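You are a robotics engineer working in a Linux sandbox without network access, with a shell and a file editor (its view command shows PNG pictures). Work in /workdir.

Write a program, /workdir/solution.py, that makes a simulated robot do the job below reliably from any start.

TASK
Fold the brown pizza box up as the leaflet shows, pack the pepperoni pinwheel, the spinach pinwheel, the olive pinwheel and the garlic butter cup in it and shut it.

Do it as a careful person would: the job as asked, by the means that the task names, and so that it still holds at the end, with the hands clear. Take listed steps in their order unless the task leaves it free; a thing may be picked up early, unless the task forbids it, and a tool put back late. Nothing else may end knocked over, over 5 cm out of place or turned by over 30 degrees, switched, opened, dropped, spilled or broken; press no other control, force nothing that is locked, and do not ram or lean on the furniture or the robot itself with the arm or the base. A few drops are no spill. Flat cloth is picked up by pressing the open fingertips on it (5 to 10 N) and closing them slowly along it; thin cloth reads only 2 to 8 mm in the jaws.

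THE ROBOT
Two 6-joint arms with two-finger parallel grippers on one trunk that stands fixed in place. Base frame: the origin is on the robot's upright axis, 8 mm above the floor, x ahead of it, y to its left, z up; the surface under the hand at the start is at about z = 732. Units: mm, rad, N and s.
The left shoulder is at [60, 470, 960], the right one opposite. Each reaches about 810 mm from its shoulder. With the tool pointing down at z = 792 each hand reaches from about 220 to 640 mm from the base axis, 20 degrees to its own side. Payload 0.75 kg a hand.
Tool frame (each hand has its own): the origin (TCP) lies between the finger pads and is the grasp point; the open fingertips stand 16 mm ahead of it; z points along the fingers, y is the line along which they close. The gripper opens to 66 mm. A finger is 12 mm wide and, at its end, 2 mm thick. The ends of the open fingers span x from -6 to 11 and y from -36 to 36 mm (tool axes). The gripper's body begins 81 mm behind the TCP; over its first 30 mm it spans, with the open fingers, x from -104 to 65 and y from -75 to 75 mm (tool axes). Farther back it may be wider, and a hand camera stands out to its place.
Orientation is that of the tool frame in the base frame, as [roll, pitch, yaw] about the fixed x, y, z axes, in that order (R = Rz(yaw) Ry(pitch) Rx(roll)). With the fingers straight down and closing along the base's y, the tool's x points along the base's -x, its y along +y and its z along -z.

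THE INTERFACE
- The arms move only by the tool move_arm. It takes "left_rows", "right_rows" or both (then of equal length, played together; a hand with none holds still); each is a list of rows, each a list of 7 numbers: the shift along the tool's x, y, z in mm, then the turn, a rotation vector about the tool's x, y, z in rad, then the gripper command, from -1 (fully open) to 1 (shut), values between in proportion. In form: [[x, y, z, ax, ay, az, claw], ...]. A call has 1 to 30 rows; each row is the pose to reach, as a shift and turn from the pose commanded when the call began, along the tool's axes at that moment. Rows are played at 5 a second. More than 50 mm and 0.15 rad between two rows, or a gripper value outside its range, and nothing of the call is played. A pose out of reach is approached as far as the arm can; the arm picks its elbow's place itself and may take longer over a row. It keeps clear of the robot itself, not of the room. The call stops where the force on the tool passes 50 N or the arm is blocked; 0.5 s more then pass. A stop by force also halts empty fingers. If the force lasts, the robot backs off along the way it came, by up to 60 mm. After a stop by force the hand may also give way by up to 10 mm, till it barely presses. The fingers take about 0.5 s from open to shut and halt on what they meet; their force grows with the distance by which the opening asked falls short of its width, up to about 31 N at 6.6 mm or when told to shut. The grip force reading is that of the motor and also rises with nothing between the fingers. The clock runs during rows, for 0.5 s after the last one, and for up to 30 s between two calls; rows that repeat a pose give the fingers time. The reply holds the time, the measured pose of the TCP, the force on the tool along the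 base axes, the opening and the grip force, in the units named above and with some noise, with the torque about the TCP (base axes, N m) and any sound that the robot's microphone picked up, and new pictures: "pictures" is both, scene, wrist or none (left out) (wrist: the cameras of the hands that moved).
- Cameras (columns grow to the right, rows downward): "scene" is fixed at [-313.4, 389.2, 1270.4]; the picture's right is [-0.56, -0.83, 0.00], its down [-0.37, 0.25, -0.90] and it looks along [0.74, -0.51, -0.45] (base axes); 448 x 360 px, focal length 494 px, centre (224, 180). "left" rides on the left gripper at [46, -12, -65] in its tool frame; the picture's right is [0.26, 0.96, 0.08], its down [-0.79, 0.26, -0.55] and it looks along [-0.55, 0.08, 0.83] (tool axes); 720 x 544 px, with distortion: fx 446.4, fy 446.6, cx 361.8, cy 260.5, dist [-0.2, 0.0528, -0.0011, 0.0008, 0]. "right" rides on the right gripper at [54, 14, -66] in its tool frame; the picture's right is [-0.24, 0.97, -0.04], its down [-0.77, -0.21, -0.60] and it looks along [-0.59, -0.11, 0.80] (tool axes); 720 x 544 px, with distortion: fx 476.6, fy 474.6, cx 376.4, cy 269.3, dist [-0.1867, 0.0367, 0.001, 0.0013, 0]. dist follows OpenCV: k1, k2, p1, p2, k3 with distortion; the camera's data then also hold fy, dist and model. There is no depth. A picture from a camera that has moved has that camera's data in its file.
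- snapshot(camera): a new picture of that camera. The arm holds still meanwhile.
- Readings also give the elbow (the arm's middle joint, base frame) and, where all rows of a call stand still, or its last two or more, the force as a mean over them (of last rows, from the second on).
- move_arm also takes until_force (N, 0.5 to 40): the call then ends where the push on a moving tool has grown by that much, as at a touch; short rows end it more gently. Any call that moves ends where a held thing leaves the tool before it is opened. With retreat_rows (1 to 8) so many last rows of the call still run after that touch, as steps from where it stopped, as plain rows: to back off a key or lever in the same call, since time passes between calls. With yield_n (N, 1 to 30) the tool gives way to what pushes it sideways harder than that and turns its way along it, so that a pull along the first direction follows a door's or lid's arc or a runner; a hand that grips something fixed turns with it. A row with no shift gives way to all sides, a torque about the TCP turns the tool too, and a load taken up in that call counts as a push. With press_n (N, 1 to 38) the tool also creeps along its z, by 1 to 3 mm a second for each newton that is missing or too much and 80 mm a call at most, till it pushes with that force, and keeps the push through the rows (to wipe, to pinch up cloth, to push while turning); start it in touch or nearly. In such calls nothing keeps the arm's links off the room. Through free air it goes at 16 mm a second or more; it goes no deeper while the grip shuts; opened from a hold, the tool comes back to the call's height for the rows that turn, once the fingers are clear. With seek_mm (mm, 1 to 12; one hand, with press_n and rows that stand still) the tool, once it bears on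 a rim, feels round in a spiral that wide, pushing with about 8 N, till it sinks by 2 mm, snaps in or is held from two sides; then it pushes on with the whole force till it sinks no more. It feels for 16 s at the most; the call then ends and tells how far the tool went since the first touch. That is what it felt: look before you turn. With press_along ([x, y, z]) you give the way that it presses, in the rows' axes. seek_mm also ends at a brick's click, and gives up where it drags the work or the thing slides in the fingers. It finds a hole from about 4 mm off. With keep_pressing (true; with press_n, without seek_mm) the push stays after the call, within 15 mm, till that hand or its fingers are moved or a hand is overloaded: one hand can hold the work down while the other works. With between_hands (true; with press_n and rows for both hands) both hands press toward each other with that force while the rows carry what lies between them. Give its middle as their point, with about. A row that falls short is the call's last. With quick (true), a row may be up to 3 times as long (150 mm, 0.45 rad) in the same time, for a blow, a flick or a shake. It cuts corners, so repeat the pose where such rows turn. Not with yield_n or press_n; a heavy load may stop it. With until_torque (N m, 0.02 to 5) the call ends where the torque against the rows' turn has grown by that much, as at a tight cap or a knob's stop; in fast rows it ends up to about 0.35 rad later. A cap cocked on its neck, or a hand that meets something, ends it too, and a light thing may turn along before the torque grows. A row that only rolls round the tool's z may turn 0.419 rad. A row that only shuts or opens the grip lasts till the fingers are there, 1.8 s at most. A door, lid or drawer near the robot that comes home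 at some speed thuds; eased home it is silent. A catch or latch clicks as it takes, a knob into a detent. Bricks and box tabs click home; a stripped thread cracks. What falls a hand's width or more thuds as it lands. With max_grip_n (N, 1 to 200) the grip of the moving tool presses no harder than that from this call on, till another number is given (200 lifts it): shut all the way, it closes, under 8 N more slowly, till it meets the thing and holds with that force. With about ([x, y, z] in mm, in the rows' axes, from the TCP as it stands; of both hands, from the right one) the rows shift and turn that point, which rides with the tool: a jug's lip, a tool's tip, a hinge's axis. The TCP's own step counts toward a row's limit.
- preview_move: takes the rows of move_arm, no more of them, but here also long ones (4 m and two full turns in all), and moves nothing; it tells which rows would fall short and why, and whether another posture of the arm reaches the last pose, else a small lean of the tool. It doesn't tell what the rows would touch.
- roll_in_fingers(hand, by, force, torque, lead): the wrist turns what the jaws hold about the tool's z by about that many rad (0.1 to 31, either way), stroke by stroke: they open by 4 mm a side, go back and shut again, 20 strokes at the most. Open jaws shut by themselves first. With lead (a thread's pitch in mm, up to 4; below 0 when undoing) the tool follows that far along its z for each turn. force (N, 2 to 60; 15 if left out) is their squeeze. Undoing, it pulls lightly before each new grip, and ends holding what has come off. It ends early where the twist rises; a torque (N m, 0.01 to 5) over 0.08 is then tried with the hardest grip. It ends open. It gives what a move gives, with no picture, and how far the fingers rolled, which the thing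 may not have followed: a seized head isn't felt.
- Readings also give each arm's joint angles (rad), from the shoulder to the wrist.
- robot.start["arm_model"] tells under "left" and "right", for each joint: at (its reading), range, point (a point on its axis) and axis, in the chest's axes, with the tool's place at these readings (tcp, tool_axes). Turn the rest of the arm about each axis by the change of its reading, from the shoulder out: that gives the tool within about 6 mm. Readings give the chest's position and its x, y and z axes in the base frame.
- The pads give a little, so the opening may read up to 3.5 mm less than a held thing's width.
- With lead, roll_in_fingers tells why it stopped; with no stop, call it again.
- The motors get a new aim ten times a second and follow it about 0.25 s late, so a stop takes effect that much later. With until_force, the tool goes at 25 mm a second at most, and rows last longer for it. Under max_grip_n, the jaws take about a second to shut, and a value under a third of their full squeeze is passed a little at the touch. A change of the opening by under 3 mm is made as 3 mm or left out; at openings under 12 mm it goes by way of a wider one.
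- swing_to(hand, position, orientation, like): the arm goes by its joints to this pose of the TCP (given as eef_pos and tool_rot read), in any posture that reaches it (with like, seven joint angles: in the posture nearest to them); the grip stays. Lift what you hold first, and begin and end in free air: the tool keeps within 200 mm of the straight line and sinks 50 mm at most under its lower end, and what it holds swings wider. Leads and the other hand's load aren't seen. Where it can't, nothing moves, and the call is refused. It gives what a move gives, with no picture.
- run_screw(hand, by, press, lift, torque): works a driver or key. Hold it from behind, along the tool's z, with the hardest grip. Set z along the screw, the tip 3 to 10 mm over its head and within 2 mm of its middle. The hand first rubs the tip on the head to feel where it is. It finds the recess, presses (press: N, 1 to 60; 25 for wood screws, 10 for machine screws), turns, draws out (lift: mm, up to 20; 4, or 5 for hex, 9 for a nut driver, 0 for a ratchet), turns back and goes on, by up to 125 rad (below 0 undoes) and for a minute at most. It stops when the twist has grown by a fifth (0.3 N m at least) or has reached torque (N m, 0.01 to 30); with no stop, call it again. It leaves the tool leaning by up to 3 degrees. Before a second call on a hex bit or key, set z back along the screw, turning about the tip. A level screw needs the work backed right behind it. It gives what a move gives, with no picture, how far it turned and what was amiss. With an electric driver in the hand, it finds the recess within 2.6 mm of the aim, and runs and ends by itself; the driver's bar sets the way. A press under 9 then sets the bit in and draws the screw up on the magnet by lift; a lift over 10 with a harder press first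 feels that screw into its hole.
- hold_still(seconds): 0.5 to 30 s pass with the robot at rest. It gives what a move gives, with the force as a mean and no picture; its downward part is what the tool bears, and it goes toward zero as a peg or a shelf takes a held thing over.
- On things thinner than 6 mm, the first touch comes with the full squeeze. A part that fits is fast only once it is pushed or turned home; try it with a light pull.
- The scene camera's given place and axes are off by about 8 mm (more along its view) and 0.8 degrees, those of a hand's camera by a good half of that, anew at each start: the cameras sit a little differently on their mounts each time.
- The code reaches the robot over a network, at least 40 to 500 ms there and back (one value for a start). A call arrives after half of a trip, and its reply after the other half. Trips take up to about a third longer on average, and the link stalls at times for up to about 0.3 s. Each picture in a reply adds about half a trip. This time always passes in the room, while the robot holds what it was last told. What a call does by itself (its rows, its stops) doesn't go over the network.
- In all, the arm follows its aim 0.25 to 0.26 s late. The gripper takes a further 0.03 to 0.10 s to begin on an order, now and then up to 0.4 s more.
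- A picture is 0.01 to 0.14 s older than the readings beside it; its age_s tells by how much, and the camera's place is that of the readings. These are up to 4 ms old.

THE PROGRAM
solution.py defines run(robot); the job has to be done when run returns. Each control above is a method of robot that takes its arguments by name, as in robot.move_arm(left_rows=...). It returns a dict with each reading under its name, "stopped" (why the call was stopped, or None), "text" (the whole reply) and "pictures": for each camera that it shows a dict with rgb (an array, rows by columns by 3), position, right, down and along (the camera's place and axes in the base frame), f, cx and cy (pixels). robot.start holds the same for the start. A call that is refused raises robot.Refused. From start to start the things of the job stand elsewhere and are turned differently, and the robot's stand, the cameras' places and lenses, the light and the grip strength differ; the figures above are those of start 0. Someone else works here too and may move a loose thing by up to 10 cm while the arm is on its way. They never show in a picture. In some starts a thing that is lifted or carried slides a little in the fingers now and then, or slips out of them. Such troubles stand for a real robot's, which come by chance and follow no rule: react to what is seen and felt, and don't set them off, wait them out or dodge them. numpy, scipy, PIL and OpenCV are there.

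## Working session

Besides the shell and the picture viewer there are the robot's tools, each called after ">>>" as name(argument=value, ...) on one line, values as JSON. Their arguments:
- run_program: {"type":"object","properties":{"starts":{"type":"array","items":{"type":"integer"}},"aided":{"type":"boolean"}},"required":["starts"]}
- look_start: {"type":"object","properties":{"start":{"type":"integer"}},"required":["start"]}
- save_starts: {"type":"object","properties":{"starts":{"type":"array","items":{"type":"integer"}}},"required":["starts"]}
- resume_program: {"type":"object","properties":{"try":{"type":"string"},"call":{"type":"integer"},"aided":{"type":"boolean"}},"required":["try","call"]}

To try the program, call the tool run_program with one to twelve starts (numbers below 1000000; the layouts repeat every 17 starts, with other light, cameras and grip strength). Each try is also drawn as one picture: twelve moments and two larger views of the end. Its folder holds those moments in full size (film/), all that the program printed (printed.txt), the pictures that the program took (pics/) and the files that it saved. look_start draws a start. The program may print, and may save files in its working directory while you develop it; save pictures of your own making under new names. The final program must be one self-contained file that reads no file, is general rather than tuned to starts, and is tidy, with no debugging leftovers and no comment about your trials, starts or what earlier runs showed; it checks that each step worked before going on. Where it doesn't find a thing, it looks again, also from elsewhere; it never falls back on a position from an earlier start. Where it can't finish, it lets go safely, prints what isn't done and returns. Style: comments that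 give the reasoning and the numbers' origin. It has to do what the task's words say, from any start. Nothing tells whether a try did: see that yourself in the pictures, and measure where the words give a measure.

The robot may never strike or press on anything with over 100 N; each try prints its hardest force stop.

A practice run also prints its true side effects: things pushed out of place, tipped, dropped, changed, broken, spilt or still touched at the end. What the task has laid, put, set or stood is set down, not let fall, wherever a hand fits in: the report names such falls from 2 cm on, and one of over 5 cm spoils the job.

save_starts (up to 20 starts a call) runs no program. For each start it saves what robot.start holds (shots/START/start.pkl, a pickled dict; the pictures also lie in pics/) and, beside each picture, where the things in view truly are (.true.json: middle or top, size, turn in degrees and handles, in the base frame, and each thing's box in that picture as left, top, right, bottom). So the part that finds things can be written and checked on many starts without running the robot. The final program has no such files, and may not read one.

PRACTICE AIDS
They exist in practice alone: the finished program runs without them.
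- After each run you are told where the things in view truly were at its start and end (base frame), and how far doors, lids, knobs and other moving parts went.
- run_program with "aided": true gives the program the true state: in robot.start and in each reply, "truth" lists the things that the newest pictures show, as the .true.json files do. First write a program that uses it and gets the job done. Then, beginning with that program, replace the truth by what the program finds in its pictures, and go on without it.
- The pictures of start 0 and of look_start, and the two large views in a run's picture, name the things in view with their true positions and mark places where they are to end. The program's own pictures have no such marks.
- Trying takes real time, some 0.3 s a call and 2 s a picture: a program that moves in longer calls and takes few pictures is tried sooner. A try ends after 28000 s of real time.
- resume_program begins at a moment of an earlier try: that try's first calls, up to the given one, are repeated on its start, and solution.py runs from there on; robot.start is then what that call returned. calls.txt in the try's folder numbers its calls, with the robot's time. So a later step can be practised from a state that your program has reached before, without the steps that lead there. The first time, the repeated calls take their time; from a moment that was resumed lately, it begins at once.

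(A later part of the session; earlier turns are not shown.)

```bash
cd /workdir && cat src/50_see.py src/60_food.py; cat mk
```

```text
# --------------------------------------------------------------------------- seeing the box

class Outline:
    """The edges that a view should show of some panels, if the box were as given.

    Most are seen against the table. Others are cut edges that stand before more card; these
    have no step in colour, but their corrugation shows as a dashed line.
    """

    def __init__(self, view, box, names=PANELS):
        eye, parts = view.pose[:3, 3], []
        for name in names:
            panel, pose = PANELS[name], box.panel(name)
            out = unit(np.cross(np.cross(Z, panel.rim_normals), panel.rim - apply(inverse(pose), eye)))
            out *= np.where(dot(out, panel.rim_normals) < 0, -1, 1)[:, None]
            local = panel.rim + HALF_CARD * np.sign(out[:, 2:]) * Z  # the face whose edge shows farther out
            parts.append(([name] * len(local), local, apply(pose, local), apply(pose, panel.rim),
                          out @ pose[:3, :3].T, panel.rim_is_cut))
        name, local, points, middles, out, cut = (np.concatenate(part) for part in zip(*parts))
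        own, beside, beyond = box.depth(eye, np.stack([middles, points + 0.1 * out, points + 5 * out])) - norm(middles - eye)
        free = np.isinf(beside) & np.isinf(beyond)
        self.view, self.names, self.local, self.points, self.out = view, name[free], local[free], points[free], out[free]
        self.dashed = middles[cut & ~free & (own > -5) & (beside > 8) & (middles[:, 2] > box.pose[2, 3] + 8)]

    def steps(self, width, moves=np.eye(4), every=1):
        """For each point, from -1 to 1, how clearly card ends within so many mm; NaN where it is not in sight."""
        inside, outside = (apply_all(moves, (self.points + side * width * self.out)[::every]) for side in (-1, 1))
        step = self.view.at(self.view.tints, inside) - self.view.at(self.view.tints, outside)
        return np.clip(step.max(-1), -1, 1)

    def support(self):
        """For each point in sight, from 0 to 1, how well the picture bears it out."""
        steps = np.mean([self.steps(width) for width in (1.5, 3, 5)], 0)
        values = np.r_[steps, self.view.at(self.view.busy, self.dashed) / BUSY]
        return np.clip(values[np.isfinite(values)], 0, 1)

    def measure(self, reach):
        """Which points have an edge within so many pixels, where that is, and its normal."""
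        pixels = self.view.project(self.points)
        normals = unit(self.view.project(self.points + 0.2 * self.out) - pixels)
        tangents = np.cross(self.out, unit(self.points - self.view.pose[:3, 3]))
        across = self.view.across(self.points, tangents)[1]
        normals = across * np.sign(dot(across, normals))[:, None]
        line = pixels[:, None] + normals[:, None] * np.arange(-reach - 1.0, reach + 2)[:, None]
        tints, blind = sample(self.view.tints, line), sample(self.view.blind, line, 255) > 0
        offset, height = peak((tints[:, :-2] - tints[:, 2:]).max(-1) * ~(blind[:, :-2] | blind[:, 2:]))
        found = (height > 0.2) & ~blind[:, reach - 2:reach + 5].any(1)
        return found, (pixels + normals * offset[:, None])[found], normals[found]


def apply_all(poses, points):
    return points @ np.swapaxes(poses[..., :3, :3], -1, -2) + poses[..., None, :3, 3]


def search(views, box, reach, spin, names=PANELS):
    """Slides the box by up to (x, y) mm and turns it by up to so many degrees, to where its outline fits best."""
    span = vec(*np.broadcast_to(reach, 2), spin)
    for step in (16, 6, 2):
        if span[0] < step:
            continue
        outlines = [Outline(view, box, names) for view in views]
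        steps = vec(step, step, step / 4)  # a degree moves the blank's ends by about 4 mm
        counts = np.ceil(span / steps)
        grid = np.stack(np.meshgrid(*(np.arange(-n, n + 1) for n in counts)), -1).reshape(-1, 3)
        scores = -0.6 * norm(grid / counts)  # what no edge tells stays as it was
        for first in range(0, len(grid), 2000):
            moves = np.array([box.slid(*by).pose for by in grid[first:first + 2000] * steps]) @ inverse(box.pose)
            for outline in outlines:
                scores[first:first + 2000] += np.nansum(outline.steps(0.8 * step, moves, 1 + step // 6) - 0.3, 1)
        box, span = box.slid(*grid[scores.argmax()] * steps), 1.2 * steps
    return box


def scan(views, box, choices):
    """The box with some creases at those of the given angles that the views bear out best."""
    names = set(hanging_on(choices)) | {PANELS[name].parent for name in choices}
    trials = (box.folded(dict(zip(choices, angles))) for angles in itertools.product(*choices.values()))
    return max(trials, key=lambda trial: sum((Outline(view, trial, names).support() - 0.35).sum() for view in views))


def refine(views, box, doubt, unknown):
    """Fits the box's place, which is in doubt by so many mm, and its folded creases to the edges."""
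    creases = [name for name, angle in box.angles.items()
               if (name in unknown or 1 < abs(angle) != LOCKED) and not (name.endswith("ear") and angle > 45)]
    spread = np.r_[doubt, doubt, doubt / 3, [4] * len(creases)]

    def changed(x):
        return box.slid(*x[:3]).folded({name: box.angles[name] + by for name, by in zip(creases, x[3:])})

    def misses(x):
        trial, parts = changed(x), [3 * x / spread]
        poses = {name: trial.panel(name) for name in PANELS}
        for outline, (found, pixels, normals) in edges:
            points = apply_all(np.array([poses[name] for name in outline.names[found]]), outline.local[found, None])
            parts.append(dot(outline.view.project(points[:, 0]) - pixels, normals))
        return np.concatenate(parts)

    x = np.zeros(len(spread))
    for reach in (14, 6):
        outlines = [Outline(view, changed(x)) for view in views]
        edges = [(outline, outline.measure(reach)) for outline in outlines if len(outline.points)]
        edges = [edge for edge in edges if edge[1][0].any()]
        x = least_squares(misses, x, loss="soft_l1", f_scale=reach / 6, max_nfev=10).x
    return changed(x)


def borne_out(views, box, names=PANELS, points=30):
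    """Whether enough of these panels' edges are in sight, and most of them where they should be."""
    support = np.concatenate([Outline(view, box, names).support() for view in views])
    return len(support) >= points and support.mean() > 0.6


def fit_box(views, box, creases, reach):
    """The box as the views show it, or None. It may be off by `reach` mm, and these creases anywhere in their ranges."""
    if not views:
        return None
    box = search(views, box, reach, reach / 5, [name for name in PANELS if name not in hanging_on(creases)])
    parents = {name: np.arange(*creases[name], 9.0) for name in creases if set(hanging_on([name])[1:]) & set(creases)}
    for name in creases.keys() - parents.keys():
        box = scan(views, box, {**parents, name: np.arange(*creases[name], 3.0)})
        if parents:
            box = scan(views, box, {each: box.angles[each] + np.arange(-6, 7, 2) for each in [*parents, name]})
    fitted = refine(views, box, np.clip(reach, 3, 10), creases)
    if not borne_out(views, fitted) or not all(borne_out(views, fitted, hanging_on([name]), 10) for name in creases):
        return None
    # Close views show too little of the other panels to overrule what is known of them.
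    return fitted if reach > 3 else fitted.folded({name: box.angles[name] for name in PANELS.keys() - creases})


def calibrate(cameras, surveys):
    """Fits the joints' offsets, the cameras' mounts and the table's height to views of the flat blank.

    Each survey is a box and the views of it while it lay there; the boxes are put right too.
    The fingertips in the pictures tie each camera to its hand.
    """
    # How far off these are as a rule: six joints in mrad, the mount in mm and mrad, then the height and places.
    spread = np.r_[np.tile([8, 6, 6, 25, 25, 25, 3.5, 3.5, 3.5, 6, 6, 6], 2), [50] * (1 + 3 * len(surveys))]
    guesses = [box.pose for box, _ in surveys]
    sightings = [(box, view, view.camera.finger_edges(view)) for box, views in surveys for view in views]

    def adopt(x):
        for camera, own in zip(cameras, x[:24].reshape(2, 12)):
            camera.arm.offsets, camera.mount = own[:6] / 1000, camera.reported_mount @ nudge(own[6:])
        for (box, _), guess, by in zip(surveys, guesses, x[25:].reshape(-1, 3)):
            box.pose = Box(shift(x[24] * Z) @ guess).slid(*by).pose
        for _, view, _ in sightings:
            view.pose = view.camera.arm.pose(view.q) @ view.camera.mount

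    def misses(x):
        adopt(x)
        parts = [2 * scale * x / spread]
        for (box, view, fingers), (outline, (found, pixels, normals)) in zip(sightings, edges):
            parts.append(dot(view.project(apply(box.pose, outline.local[found])) - pixels, normals))
            parts.append(0.3 * dot(view.project(fingers[0], view.camera.mount) - fingers[1], fingers[2]))
        return np.concatenate(parts)

    # At first the views disagree by some centimetres, so each finds the blank by itself.
    outlines = [Outline(view, search([view], box, 64, 8)) for box, view, _ in sightings]
    x = np.zeros(len(spread))
    for reach, scale in ((24, 8), (16, 3), (8, 1.5), (5, 0.7)):
        edges = [(outline, outline.measure(reach)) for outline in outlines]
        x = least_squares(misses, x, loss="soft_l1", f_scale=scale, max_nfev=12).x
        adopt(x)
        for _, view, _ in sightings:
            view.camera.place(view)
        outlines = [Outline(view, box) for box, view, _ in sightings]


# --------------------------------------------------------------------------- seeing the food

# The pinwheels and the cup are 47 to 56 mm across and 19 to 23 mm high, with a rounded edge.
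FOOD_RADIUS, FOOD_TOP = 28, 18


def compass(count):
    angles = np.arange(count) * 360 / count
    return np.column_stack([cos(angles), sin(angles), 0 * angles])


def roundness(view, feet):
    """How much like a warm, patterned, round thing each place on the table looks; NaN where out of sight."""
    outward, tops = compass(12), feet[:, None] + FOOD_TOP * Z
    # On the side toward the camera the outline is the thing's foot, elsewhere its top.
    beyond = tops + 33 * outward
    beyond[..., 2] -= FOOD_TOP * (dot(outward, beyond - view.pose[:3, 3]) < 0)
    crust = np.max([view.at(view.warmth, tops + radius * outward) for radius in (15, 18.5, 22)], 0)
    steps = np.clip((crust - view.at(view.warmth, beyond)) / 0.4, -1, 1)
    pattern = np.clip(view.at(view.busy, tops + 8 * outward) / BUSY, 0, 1)
    seen = np.isfinite(steps + pattern)
    step, pattern = (np.where(seen, values, 0).sum(1) / np.maximum(seen.sum(1), 1) for values in (steps, pattern))
    return np.where(seen.sum(1) >= 9, step * (0.5 + 0.5 * pattern), np.nan)


def fit_round(view, foot):
    """Fits a circle to the far edge of a piece's top: its foot, its radius, and the share of the edge on it."""
    outward, radii = compass(48), np.arange(11, 39, 0.5)
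    radius, share = 0, 0
    for _ in range(2):
        top = foot + FOOD_TOP * Z
        warmth = view.at(view.warmth, top + outward[:, None] * radii[:, None])
        # The spiral has edges too, but beyond the true edge nothing is warm again.
        beyond = np.fmax.accumulate(warmth[:, :4:-1], 1)[:, ::-1]
        offset, height = peak(np.nan_to_num(warmth[:, :-5] - beyond))
        usable = (dot(outward, top + 30 * outward - view.pose[:3, 3]) > -0.3 * norm((top - view.pose[:3, 3])[:2])) & np.isfinite(warmth[:, 20:42]).all(1)
        if usable.sum() < 14:
            return foot, 0, 0
        reach, rays = (radii.mean() + offset / 2)[usable], outward[usable, :2]
        fit = least_squares(lambda x: np.r_[norm(rays * reach[:, None] - x[:2]) - x[2], 0.2 * (x[2] - 24)], [0, 0, 24],
                            loss="cauchy", f_scale=0.8)
        foot, radius = foot + (*fit.x[:2], 0), fit.x[2]
        share = np.mean((np.abs(fit.fun[:-1]) < 1) & (height[usable] > 0.15))
    return foot, radius, share


def find_food(views, box):
    """The feet of the pieces that the views show, on the table or on the box."""
    feet = np.mgrid[190:720:5, -330:560:5].reshape(2, -1).T
    feet = np.column_stack([feet, np.full(len(feet), box.pose[2, 3] - HALF_CARD)])
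    feet[PANELS["floor"].outside_by(apply(inverse(box.pose), feet)) < 0, 2] += 2 * HALF_CARD
    looks = np.array([roundness(view, feet) for view in views])
    scores, found = np.nansum(looks, 0) / np.maximum(np.isfinite(looks).sum(0), 1), []
    for _ in range(16):
        best = scores.argmax()
        if scores[best] < 0.35:
            break
        # The drawings on the leaflet are brown too, but not round.
        fits = [(*fit_round(view, feet[best]), view) for view, look in zip(views, looks[:, best]) if look > 0.3]
        fits = [(foot, view) for foot, radius, share, view in fits if share > 0.65 and 18 < radius < 31]
        if fits:
            # From most nearly above, the piece's height matters least.
            foot = max(fits, key=lambda fit: unit(fit[1].pose[:3, 3] - fit[0])[2])[0]
            if all(norm(foot - other) > 35 for other in found):
                found.append(foot)
        scores[norm(feet - feet[best]) < (40 if fits else 15)] = 0
    return found


#!/usr/bin/env python3
"""./mk step,from-to,... [run_prefix after_step] [-n] : builds the dev solution.py (optionally for resume_program); -n = no retries"""
import sys,glob,pickle,base64,ast,os,re
os.chdir('/workdir'); nr='-n' in sys.argv; A=[a for a in sys.argv if a!='-n']
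src=''.join(open(f).read() for f in sorted(glob.glob('src/*.py'))+['dev/dbg.py','dev/dev.py','dev/exp.py'])
K=re.search(r"KEYS='(.*?)'",src)[1].split(); steps=[]
for a in A[1].split(','): steps+=K if a=='all' else K[K.index(a.split('-')[0]):K.index(a.split('-')[1])+1] if '-' in a else [a]
base,state=0,None
if len(A)>2:
    state=[]
    for r,k in zip(A[2::2],A[3::2]):
        d=glob.glob('runs/'+r.replace('_','*'))[0]; b,st=pickle.load(open(f'{d}/after_{k}.pkl','rb')); print('resume',d,b)
        t=float(re.search(r' (\d+)s\] DONE '+k+r'\b',open(d+'/printed.txt').read())[1]); state.append((t,b,k,base64.b64encode(pickle.dumps(st))))
src+=f"\nBASE={base}\nSTATE={state!r}\nSTEPS={steps}\nNORETRY={nr}\n"
ast.parse(src); open('solution.py','w').write(src)
```

```bash
cd /workdir && ls dev && cat dev/dev.py && cat win mock && cat dev/t_piece.py
```

```text
a1.py
a2.py
a3.py
a4.py
a5.py
a6.py
a7.py
base0.py
cal_tmp.py
cam0.py
col.pkl
dbg.py
dev.py
e1.py
e2.py
e3.py
e4.py
e5.py
ed.py
exp.py
fit0.py
kin.py
lib.py
mosaic.py
r1.py
s5.py
stat1.py
survey_exp.py
t_col.py
t_ear.py
t_err.py
t_fit.py
t_food.py
t_init.py
t_near.py
t_piece.py
t_track.py
t_z.py
top.py
import os,sys,traceback,base64,inspect,time
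KEYS='begin clear centre fside nside fears bears front roll back fwing nwing flap open pack shut'.split()
def who(k=2,n=2): return '<'.join(f'{f.function}:{f.lineno}' for f in inspect.stack(0)[k:k+n])
_fit_box,_find_food=fit_box,find_food
def dump(views,**k):
    s=J; pickle.dump(dict(views=[(v.pic,v.pose,v.blind>0,v.camera.arm.name) for v in views],tpose=s.spy.tb and s.E@s.spy.tb.pose,tang=s.spy.tb and s.spy.tb.angles,seen=s.spy.tb and s.spy.tb.seen,T=s.spy.T,E=s.E,**k),open(f'w{s.spy.n+BASE:04d}_{k["tag"]}.pkl','wb'))
def fit_box(views,box,creases,reach):
    b=_fit_box(views,box,creases,reach); s=J; t=s.spy.tb
    dump(views,tag='box',pose0=box.pose,ang0=box.angles,creases=creases,reach=reach)
    if b is None: s.spy.say(f'L FAIL {who(3)}'); return b
    sup=np.concatenate([Outline(v,b).support() for v in views]); o=f'L {who(3,1)} n{len(sup)} {sup.mean():.2f}'
    if t:
        d=inverse(s.E@t.pose)@b.pose; o+=f' e{np.r_[d[:2,3],np.degrees(rotvec(d[:3,:3])[2])]}'
        o+=''.join(f' {AB.get(k,k)}:{a:.0f}/{t.angles[k]:.0f}' for k,a in b.angles.items() if k in creases or k in t.seen and abs(a-t.angles[k])>4)
        print(f'[{s.spy.n+BASE}]',o)
    else: print(f'[{s.spy.n+BASE}]',o,b.pose[:2,3].round(),''.join(f' {AB.get(k,k)}:{b.angles[k]:.0f}' for k in creases))
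    return b
def find_food(views,box):
    F=_find_food(views,box); s=J; dump(views[-3:],tag='food',pose0=box.pose,ang0=box.angles)
    T={k[:3]:apply(s.E,t['centre']) for k,t in s.spy.T.items() if 'pinw' in k or 'cup' in k}
    print(f'[{s.spy.n+BASE}] FOOD {len(views)}v',*[f'{f[:2].round()}'+(lambda k:f'{k}{(f-T[k])[:2]}' if k else '')(min(T,key=lambda k:norm(T[k]-f),default=None)) for f in F]); return F
_view=HandCamera.view
def view(self,pic): v=_view(self,pic); v.pic=pic; return v
HandCamera.view=view
class Dev(Job):
    """Logging and checkpoints."""
    def __init__(s,robot):
        global J; J=s
        s.spy=robot if type(robot).__name__=='MR' else Spy(robot)
        if not all(h in s.spy.start['pictures'] for h in HANDS):
            s.spy.start=dict(s.spy.start,pictures={h:s.spy.snapshot(camera=h)['pictures'][h] for h in HANDS})
        super().__init__(s.spy); s.E=np.eye(4); s.play=s.lplay
    def lplay(s,*ways,**k):
        try: return s.rig.play(*ways,**k)
        finally:
            F=inverse(s.box.pose)
            s.spy.say(f'P {who(2,1)} '+' '.join(f"{a.name[0]}{apply(F@a.pose(),TIP).round()} d{apply(F@a.pose(),TIP)-apply(F@a.pose(a.aim),TIP)} F{np.array(s.rig.reply[a.name+'_force']).round()} g{a.gap:.1f}/{s.rig.reply[a.name+'_grasp_force']:.1f}" for a in (w.arm for w in ways)))
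    def survey_blank(s,h):
        ok=super().survey_blank(h)
        if s.spy.tb: s.E=s.box.pose@inverse(s.spy.tb.pose)
        print('SURVEY',ok,s.box.pose[:3,3],s.spy.tb and (s.box.pose-s.spy.tb.pose)[:3,3],*[a.offsets*1000 for a in s.arms]); return ok
    def let_go(s):
        e=sys.exc_info(); print('TROUBLE',s.spy.n+BASE,e[1],[(f.name,f.lineno) for f in traceback.extract_tb(e[2])][:5])
        if NORETRY: raise RuntimeError
        super().let_go()
    def state(s): return dict(cal={a.name:(a.offsets,inverse(c.reported_mount)@c.mount,a.command,a.aim,a.heading,0,a.push,a.opening) for a,c in s.cameras.items()},box=(s.box.pose,s.box.angles),other={k:getattr(s,k) for k in ('E','food','outward','slippery')})
    def restore(s,st):
        for a,c in s.cameras.items(): a.offsets,m,a.command,a.aim,a.heading,a.trim,a.push,a.opening=st['cal'][a.name]; c.mount=c.reported_mount@m
        s.box=Box(st['box'][0]).folded(st['box'][1]); s.__dict__.update(st['other'])
        if s.box.angles['top']>85: s.box.angles.update({k:90 for k in PANELS if k.endswith(("side","front ear","front","top","inner"))})
def run(robot):
    try:
        global BASE,STEPS
        if STATE: _,BASE,k,state=min(STATE,key=lambda s:abs(s[0]-robot.start['clock'])); STEPS=[s for s in STEPS if s not in KEYS or k not in KEYS or KEYS.index(s)>KEYS.index(k)]
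        j=Dev(robot); S=dict(zip(KEYS,j.steps()))
        if STATE: j.restore(pickle.loads(base64.b64decode(state)))
        for st in STEPS:
            print('STEP',st,'call',j.spy.n+BASE)
            if st in S: j.attempt(*S[st][1:])
            else: globals()[st](j)
            j.spy.snapshot(camera='scene'); j.rig.wait(.5); j.spy.say('DONE '+st)
            pickle.dump((j.spy.n+BASE,j.state()),open(f'after_{st}.pkl','wb'))
        j.spy.say('END')
    except Exception: print('CRASH',traceback.format_exc()[-1500:])
    print(' '*3500)
#!/usr/bin/env python3
"""./win : for each step, the worst reach / bench / leaflet margins (mm) over move_box's tolerance, and the best place"""
import sys
src=open('/workdir/mock').read(); exec(src[:src.index('for st in STEPS:')])
REC=[]; _line=Way.line
def line(w,pose,*a,**k):
    fs=[f.function for f in inspect.stack(0)[1:7]]
    if 'move_box' not in fs and 'view_from' not in fs and not('away' in fs and pose[2,3]>905): REC.append((w.arm,inverse(j.box.pose)@pose,next(f for f in fs if f not in('over','by','pressing','<genexpr>'))))
    return _line(w,pose,*a,**k)
Way.line=line
def mp(*ways,**k):
    for w in ways: st=w.steps[-1]; a=w.arm; a.q=a.aim=st[:6]; a.opening=a.gap=st[6]; a.push=st[7:]
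    j.rig.reply=dict(j.rig.reply,clock=j.rig.reply['clock']+99); j.rig.heard+='click'*(k.get('max_grip_n')==9)
j.play=j.rig.play=mp
a=j.left; J=a._chain(vec(.7,.4,.3,0,1,0))[1]; R=norm(J[4]-J[1]); W=apply(inverse(a.read_pose(vec(.7,.4,.3,0,1,0))),J[4]); C=np.vstack(cloud(66))[::3]
def margins(rec,x,y,yaw,tol=(8,11,3)):
    m=[(999,'')]*3
    for sx,sy,sw,z in itertools.product((-1,1),(-1,1),(-1,1),(731,752)):
        B=frame(turn(Z,yaw+sw*tol[2]),(x+sx*tol[0],y+sy*tol[1],z))
        for arm in j.arms:
            r=[q for q in rec if q[0] is arm]
            if not r: continue
            P=B@np.array([q[1] for q in r]); A=apply_all(P,C)
            v=(R-norm(apply_all(P,W[None])[:,0]-arm.points[1]),np.maximum(A[...,0]-175,A[...,2]-850).min(1),np.maximum((530+2*j.outward+.72*(A[...,2]-z)-A[...,0])*.8,A[...,1]).min(1))
            m=[min(o,(int(u.min()),arm.name[0]+':'+r[u.argmin()][2])) for o,u in zip(m,v)]
    return m
for st in STEPS:
    REC.clear(); S[st][1](); p=j.box.pose; pl=(*p[:2,3].round(),round(np.degrees(rotvec(p[:3,:3])[2])))
    if not REC or st=='centre': continue
    rec=REC[:]; best=(0,0,*pl) if "-b" not in sys.argv else max(((min(m[0] for m in margins(rec,pl[0]+dx,pl[1]+dy,pl[2]+dw))-abs(dw)/3-abs(dy)/15-abs(dx)/10,-abs(dy),pl[0]+dx,pl[1]+dy,pl[2]+dw) for dx in range(-15,16,5) for dy in range(-30,31,10) for dw in(-5,0,5)))
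    print(st,*pl,margins(rec,*pl),'best',*best[2:],[m[0] for m in margins(rec,*best[2:])],flush=True)
    o=[]
    for sx,sy,sw in itertools.product((-1,1),repeat=3):
        B=frame(turn(Z,pl[2]+sw*3),(pl[0]+sx*8,pl[1]+sy*11,740)); Q={}
        for arm,P,f in rec:
            q,m=arm.solve(B@P,Q.get(arm))
            if m>1: q,m=arm.solve(B@P)
            Q[arm]=q; g=np.minimum(q-arm.limits[:,0],arm.limits[:,1]-q); g[2]=9; o.append((round(float(g.min()),2),int(g.argmin()),arm.name[0]+':'+f,sx,sy,sw))
    print('    joint',min(o))
#!/usr/bin/env python3
"""Runs the built solution.py's STEPS on a kinematic mock; prints reach failures and least clearances per play()."""
import sys,pickle,inspect
exec(open('/workdir/solution.py').read())
from scipy.spatial import cKDTree
class MR:
    mock=1; n=0; Refused=KeyError; start=pickle.load(open('/workdir/shots/7/start.pkl','rb'))
    def say(s,t): pass
    def hold_still(s,**k): return s.start
    def snapshot(s,**k): return s.start
def cloud(gap):
    B=(((-33,33),(-75,75),(-110,-81)),((42,65),(-25,25),(-82,-58)),((-104,-55),(-22,22),(-135,-93)),((-30,30),(-25,25),(-230,-110)))
    P=[(x,y,z) for b in B for x in np.linspace(*b[0],6) for y in np.linspace(*b[1],11) for z in np.linspace(*b[2],7)]
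    F=[(x,s*(gap/2+y),16.2-k) for s in(1,-1) for k in np.linspace(0,95,20) for x in np.linspace(max(-30,-2-.34*k-.5*max(0,k-40)),min(22,8+.22*k),4) for y in (min(5,.09*k),min(24,2+.38*k))]
    return np.array(P),np.array(F)
class M(Dev):
    def let_go(s): raise
    def survey_blank(s,h): return Job.survey_blank(s,h)
    def find_piece(s,*a): pass
    def search_food(s,*a): return s.food or [vec(x,y,s.table) for x,y in FOOD]
    def prise_up(s,arm,name,*a): super().prise_up(arm,name,*a); s.box.angles[name]=48 if name=='front' else 5 if name=='back' else 20; return True
    def mplay(s,*ways,**k):
        n=max(len(w.steps) for w in ways); m=dict(hands=999,bench=999,table=999,box=999,leaf=999,elbow=9,wrist=9,roll=0); touch=set()
        for w in ways: w.arm.command=w.arm.read_pose(w.steps[0][:6])
        cm={w.arm:Rig._commands(w,n) for w in ways}; m['cmd']=999
        for i in sorted({*range(0,n,3),n-1}):
            for a in cm:
                if i: a.cq=cm[a][i,:6]
            for w in ways: st=w.steps[min(i,len(w.steps)-1)]; a=w.arm; a.q=a.aim=st[:6]; a.opening=st[6]; a.gap=max(st[6],50*(inspect.stack(0)[1].function=='carry')); a.push=st[7:]
            C=[]
            for a in (s.left,s.right):
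                P,F=(apply(a.pose(),c) for c in cloud(a.gap)); J=a._chain(a.q)[1]; fore=np.vstack([np.linspace(J[2],J[4],12)+d*22 for d in np.r_[np.eye(3),-np.eye(3)]]); P=np.vstack([P,fore]); A=np.vstack([P,F]); C.append(A)
                m['bench']=min(m['bench'],np.maximum(A[:,0]-175,A[:,2]-850).min()); m['table']=min(m['table'],P[:,2].min()-s.table)
                m['leaf']=min(m['leaf'],np.maximum((515+2*s.outward+.72*(A[:,2]-s.table)-A[:,0])*.8,A[:,1]-0).min())
                if any(w.arm is a for w in ways): m['elbow']=min(m['elbow'],a.q[2]); m['wrist']=min(m['wrist'],a.q[4]); m['roll']=max(m['roll'],abs(a.q[5]),abs(a.q[3]))
                for nm,pn in PANELS.items():
                    l=apply(inverse(s.box.panel(nm)),F)
                    if nm!='floor' and np.hypot(np.maximum(pn.outside_by(l),0),l[:,2]).min()<6: touch.add(a.name[0]+':'+AB.get(nm,nm))
                    l=apply(inverse(s.box.panel(nm)),P); m['box']=min(m['box'],np.hypot(np.maximum(pn.outside_by(l),0),l[:,2]).min())
            m['hands']=min(m['hands'],cKDTree(C[0]).query(C[1])[0].min())
            K=[apply(a.pose(getattr(a,'cq',a.q)),np.vstack(cloud(a.gap))) for a in (s.left,s.right)]
            if norm(K[0].mean(0)-K[1].mean(0))<350: m['cmd']=min(m['cmd'],*(cKDTree(p).query(q)[0].min() for p,q in ((K[0],K[1]),(K[0],C[1]),(C[0],K[1]))))
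        lim=dict(cmd=float(os.environ.get('CMD',25)),hands=28,bench=10,table=25,box=12,leaf=5,elbow=.42,wrist=.25); bad={k:round(float(v),2) for k,v in m.items() if (v>2.85 if k=='roll' else v<lim[k])}
        s.rows+=n+4; s.rig.reply=dict(s.rig.reply,clock=s.rig.reply['clock']+99); s.rig.heard+='click'*(k.get('max_grip_n')==9)
        if bad or touch and '-t' in sys.argv: print('\n  ',*[f'{f.function}:{f.lineno}' for f in inspect.stack(0)[1:3]],bad or '',*sorted(touch),end=' ')
        return True
    def move_box(s,p):
        x,y,yaw=PLACES[p]+s.outward*X*(p in ("near side", "near wing", "flap"))
        super().move_box(p); o=eval(os.environ.get('OFF','0,0,0'))
        s.box.pose=frame(turn(Z,yaw+o[2]),(x+o[0],y+o[1],s.box.pose[2,3]))
fit_box=lambda v,b,*a:b; calibrate=lambda *a:0; borne_out=lambda *a,**k:True; HandCamera.look=lambda s:type('V',(),dict(camera=s))
FOOD=[(299,-93),(568,-145),(553,-27),(377,-7)]
j=M(MR()); j.play=j.rig.play=j.mplay; j.rig.wait=lambda *a,**k:0; j.rows=0; S=dict(zip(KEYS,j.steps())); j.surveys=[(0,[])]; j.slippery='SLIP' in os.environ
if STATE:
    j.restore(pickle.loads(base64.b64decode(STATE[0][3])))
    for a in j.cameras: a.q=a.aim; a.gap=a.opening
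else:
    j.box=Box(frame(turn(Z,1),(431,-347,735))); j.outward=float(sys.argv[1]) if sys.argv[1:2] and sys.argv[1][0]!='-' else 0
    L=[int(a[2:]) for a in sys.argv if a[:2]=='-l']
    if L:
        import json,glob; T={t['name']:t for f in glob.glob(f'/workdir/shots/{L[0]}/pics/*.true.json') for t in json.load(open(f))['things']}
        b=T['brown pizza box']; j.box=Box(frame(turn(Z,b['yaw']-180),b['centre'])); j.outward=max(0,b['centre'][0]-412)
        FOOD=[t['centre'][:2] for k,t in T.items() if 'pinw' in k or 'cup' in k]; FOOD+=[(300,150),(470,200)][:4-len(FOOD)]; print('LAYOUT',L,b['centre'],b['yaw'])
for st in STEPS:
    if st=='begin': continue
    print(st,end=' ')
    try: S[st][1]() if st in S else globals()[st](j)
    except Failed as e: print('  FAILED',e,[(f.name,f.lineno) for f in traceback.extract_tb(sys.exc_info()[2])[1:-1]]); break
print('seconds',j.rows/5)
"""python3 dev/t_piece.py key run:n ... : crops and detector figures at a piece's true place"""
exec(open('/workdir/dev/lib.py').read()); I=[]
for a in sys.argv[2:]:
    r,n=a.split(':'); D,V,b0,t=load(W(r.replace('_','*'),int(n),'food'))
    p=apply(D['E'],[x for k,x in D['T'].items() if k[:3]==sys.argv[1]][0]['centre']); p[2]=b0.pose[2,3]+(1.5 if PANELS['floor'].outside_by(apply(inverse(b0.pose),p))<0 else -1.5)
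    for v in V[-1:]:
        g=p+np.array([(x,y,0) for x in(-5,0,5) for y in(-5,0,5)]); ro=roundness(v,g); f,rad,sh=fit_round(v,g[np.nan_to_num(ro).argmax()])
        print(a,'round %.2f rad %.1f share %.2f'%(np.nanmax(ro),rad,sh),(f-p)[:2])
        xy=np.mgrid[-50:50:.33,-50:50:.33].transpose(1,2,0); px=v.project(p+18*Z+np.dstack([xy,0*xy[...,0]]))
        im=sample(v.raw[...,::-1].copy(),px); im[sample(v.blind,px)>0]//=2
        I.append(np.vstack([im,np.dstack([np.clip(sample(v.warmth,px)*130,0,255).astype(np.uint8)]*3)]))
cv2.imwrite('/workdir/v/sheet.png',np.hstack(I))
```

```bash
cd /workdir && python3 dev/t_piece.py spi 069_125:606 069_125:608 069_125:638 069_125:676 069_125:743; df -h /workdir | tail -1; du -sh runs
```

```text
069_125:606 round 0.66 rad 24.2 share 0.44 [-0.9  0.2]
069_125:608 round 0.78 rad 24.6 share 0.62 [-0.4  0.9]
069_125:638 round 0.72 rad 26.9 share 0.45 [-3.7  3.8]
069_125:676 round 0.85 rad 24.8 share 0.48 [-1.7  1.6]
069_125:743 round 0.78 rad 24.9 share 0.63 [1.  3.1]
/dev/vda        252G   13G   69G  16% /
11G	runs
```

View /workdir/v/sheet.png

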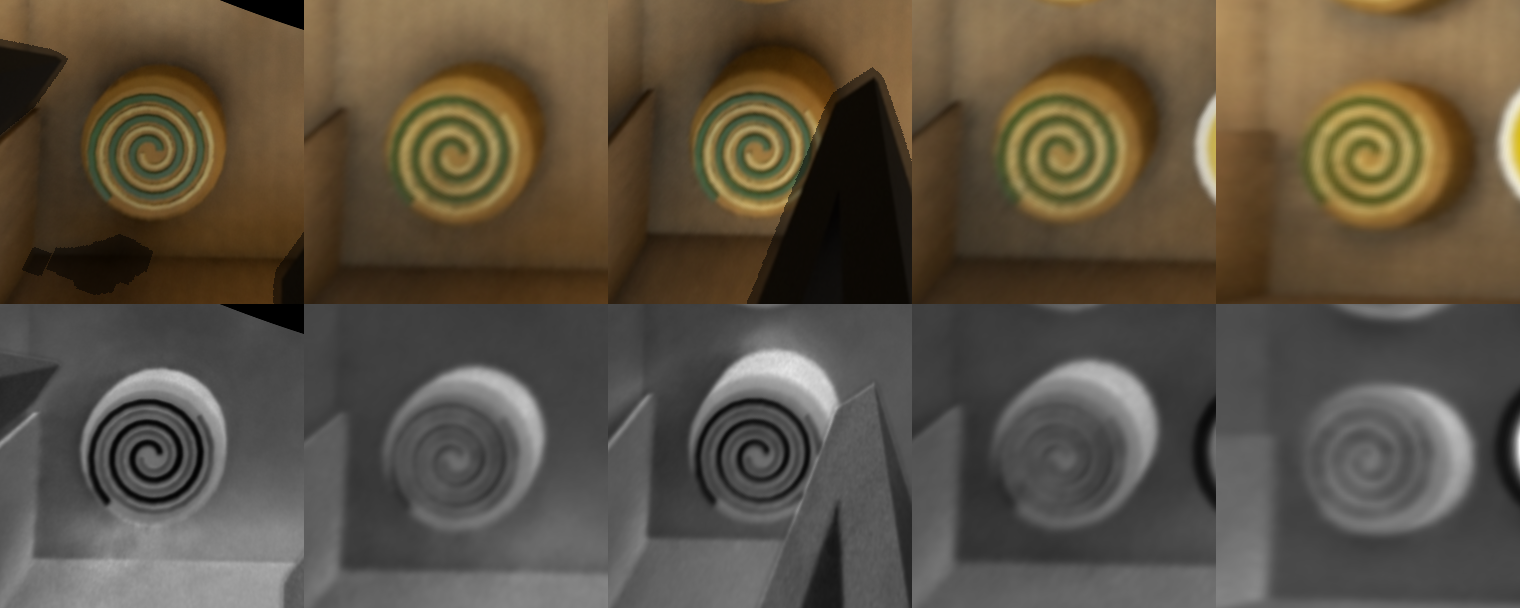

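```bash
cd /workdir && cat dev/lib.py dev/t_food.py; ls runs/*/w*_food.pkl | awk -F/ '{print $2}' | sort | uniq -c | tr '\n' ' '
```

```text
import glob,pickle,json,time,sys,warnings
warnings.simplefilter('ignore')
exec(''.join(open(f).read() for f in sorted(glob.glob('/workdir/src/[1-6]*.py'))+['/workdir/dev/dbg.py']))
def load(f):
    """-> dict, views, prior box, true box"""
    D=pickle.load(open(f,'rb')); V=[]
    for p,pose,bl,n in D['views']:
        v=View(p); v.pose=pose; v.blind=np.maximum(v.dark,bl*np.uint8(255)); v.raw=p['rgb']; v.arm=n; V.append(v)
    return D,V,Box(D['pose0']).folded(D['ang0']),D['tpose'] is not None and Box(D['tpose']).folded(D['tang'])
def W(run,n,tag='box'): return glob.glob(f'/workdir/runs/{run}/w{n:04d}_{tag}.pkl')[0]
def err(b,t):
    d=inverse(t.pose)@b.pose; return np.r_[d[:2,3],np.degrees(rotvec(d[:3,:3])[2])]
def draw(v,b,txt=''):
    im=v.raw[...,::-1].copy(); o=Outline(v,b)
    for P,c in ((o.points,(0,255,0)),(o.dashed,(255,0,255))):
        for p in v.project(P): cv2.circle(im,tuple(int(x) for x in p),3,c,-1)
    im[v.blind>0]//=2; cv2.putText(im,txt,(5,25),0,.9,(0,255,255),2); return im
def sheet(I,c=4,w=400):
    I=[cv2.resize(i,(w,w*3//4),interpolation=cv2.INTER_AREA) for i in I]; I+=[I[0]*0]*(-len(I)%c); cv2.imwrite('/workdir/v/sheet.png',np.vstack([np.hstack(I[i:i+c]) for i in range(0,len(I),c)]))
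exec(open('/workdir/dev/lib.py').read())
C=[]
for d in sorted(glob.glob('/workdir/runs/045*')):
    D=pickle.load(open(d+'/survey.pkl','rb')); V=[]
    for p,pose,bl,n in D['views']:
        v=View(p); v.pose=pose; v.blind=np.maximum(v.dark,bl.astype(np.float32)); V.append(v)
    C.append((d[-3:],V,Box(D['box']),D))
for f in sorted(glob.glob('/workdir/runs/%s/w*_food.pkl'%sys.argv[1])):
    D=pickle.load(open(f,'rb'))
    if len(D['views'])==1: D,V,b,t=load(f); C.append((f.split('/')[3][9:]+':'+f[-13:-9],V,b,D))
for w,g in eval(sys.argv[2]) if sys.argv[2:] else [(None,1)]:
    E=[];bad=[]
    for tag,V,b,D in C:
        if w is not None:
            for v in V: L=np.log(v.rgb+8); v.warmth=np.float32(g*(L@vec(1,w-1,-w)))
        T={k[:3]:apply(D['E'],t['centre']) for k,t in D['T'].items() if 'pinw' in k or 'cup' in k}; F=find_food(V,b)
        if len(V)>1:
            e=[min(norm((f-t)[:2]) for t in T.values()) for f in F]
            if len(F)!=4 or max(e)>6: bad.append((tag,np.round(e).tolist()))
        else:
            tip=apply(V[0].pose,(0,0,130)); k=min(T,key=lambda k:norm(T[k]-tip))
            if norm(T[k]-tip)>110: continue
            e=min([norm((f-T[k])[:2]) for f in F]+[99]); E.append(e)
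            if e>5: bad.append((tag,k,round(e,1)))
    print(w,g,len(E),np.percentile(E,[50,75,90]),*bad)
     11 046_start102      11 046_start109      14 046_start116       9 047_start102      21 047_start107      14 047_start116       8 050_start107      74 053_start120      11 053_start121      71 053_start122      11 053_start123      11 053_start126      13 053_start131       9 053_start132      23 053_start133      26 058_start120      21 058_start121      24 058_start122      26 058_start126      35 058_start131      42 058_start132      26 059_start119      11 059_start123       9 059_start125      24 059_start127       9 059_start128      27 059_start129      22 059_start130      32 059_start134       9 059_start135       6 060_start128       6 061_start128       8 062_start128       8 063_start128       8 064_start128      10 065_start128      10 066_start128       5 067_start128      11 069_start123      42 069_start125      25 069_start130      21 069_start134      18 069_start135 
```

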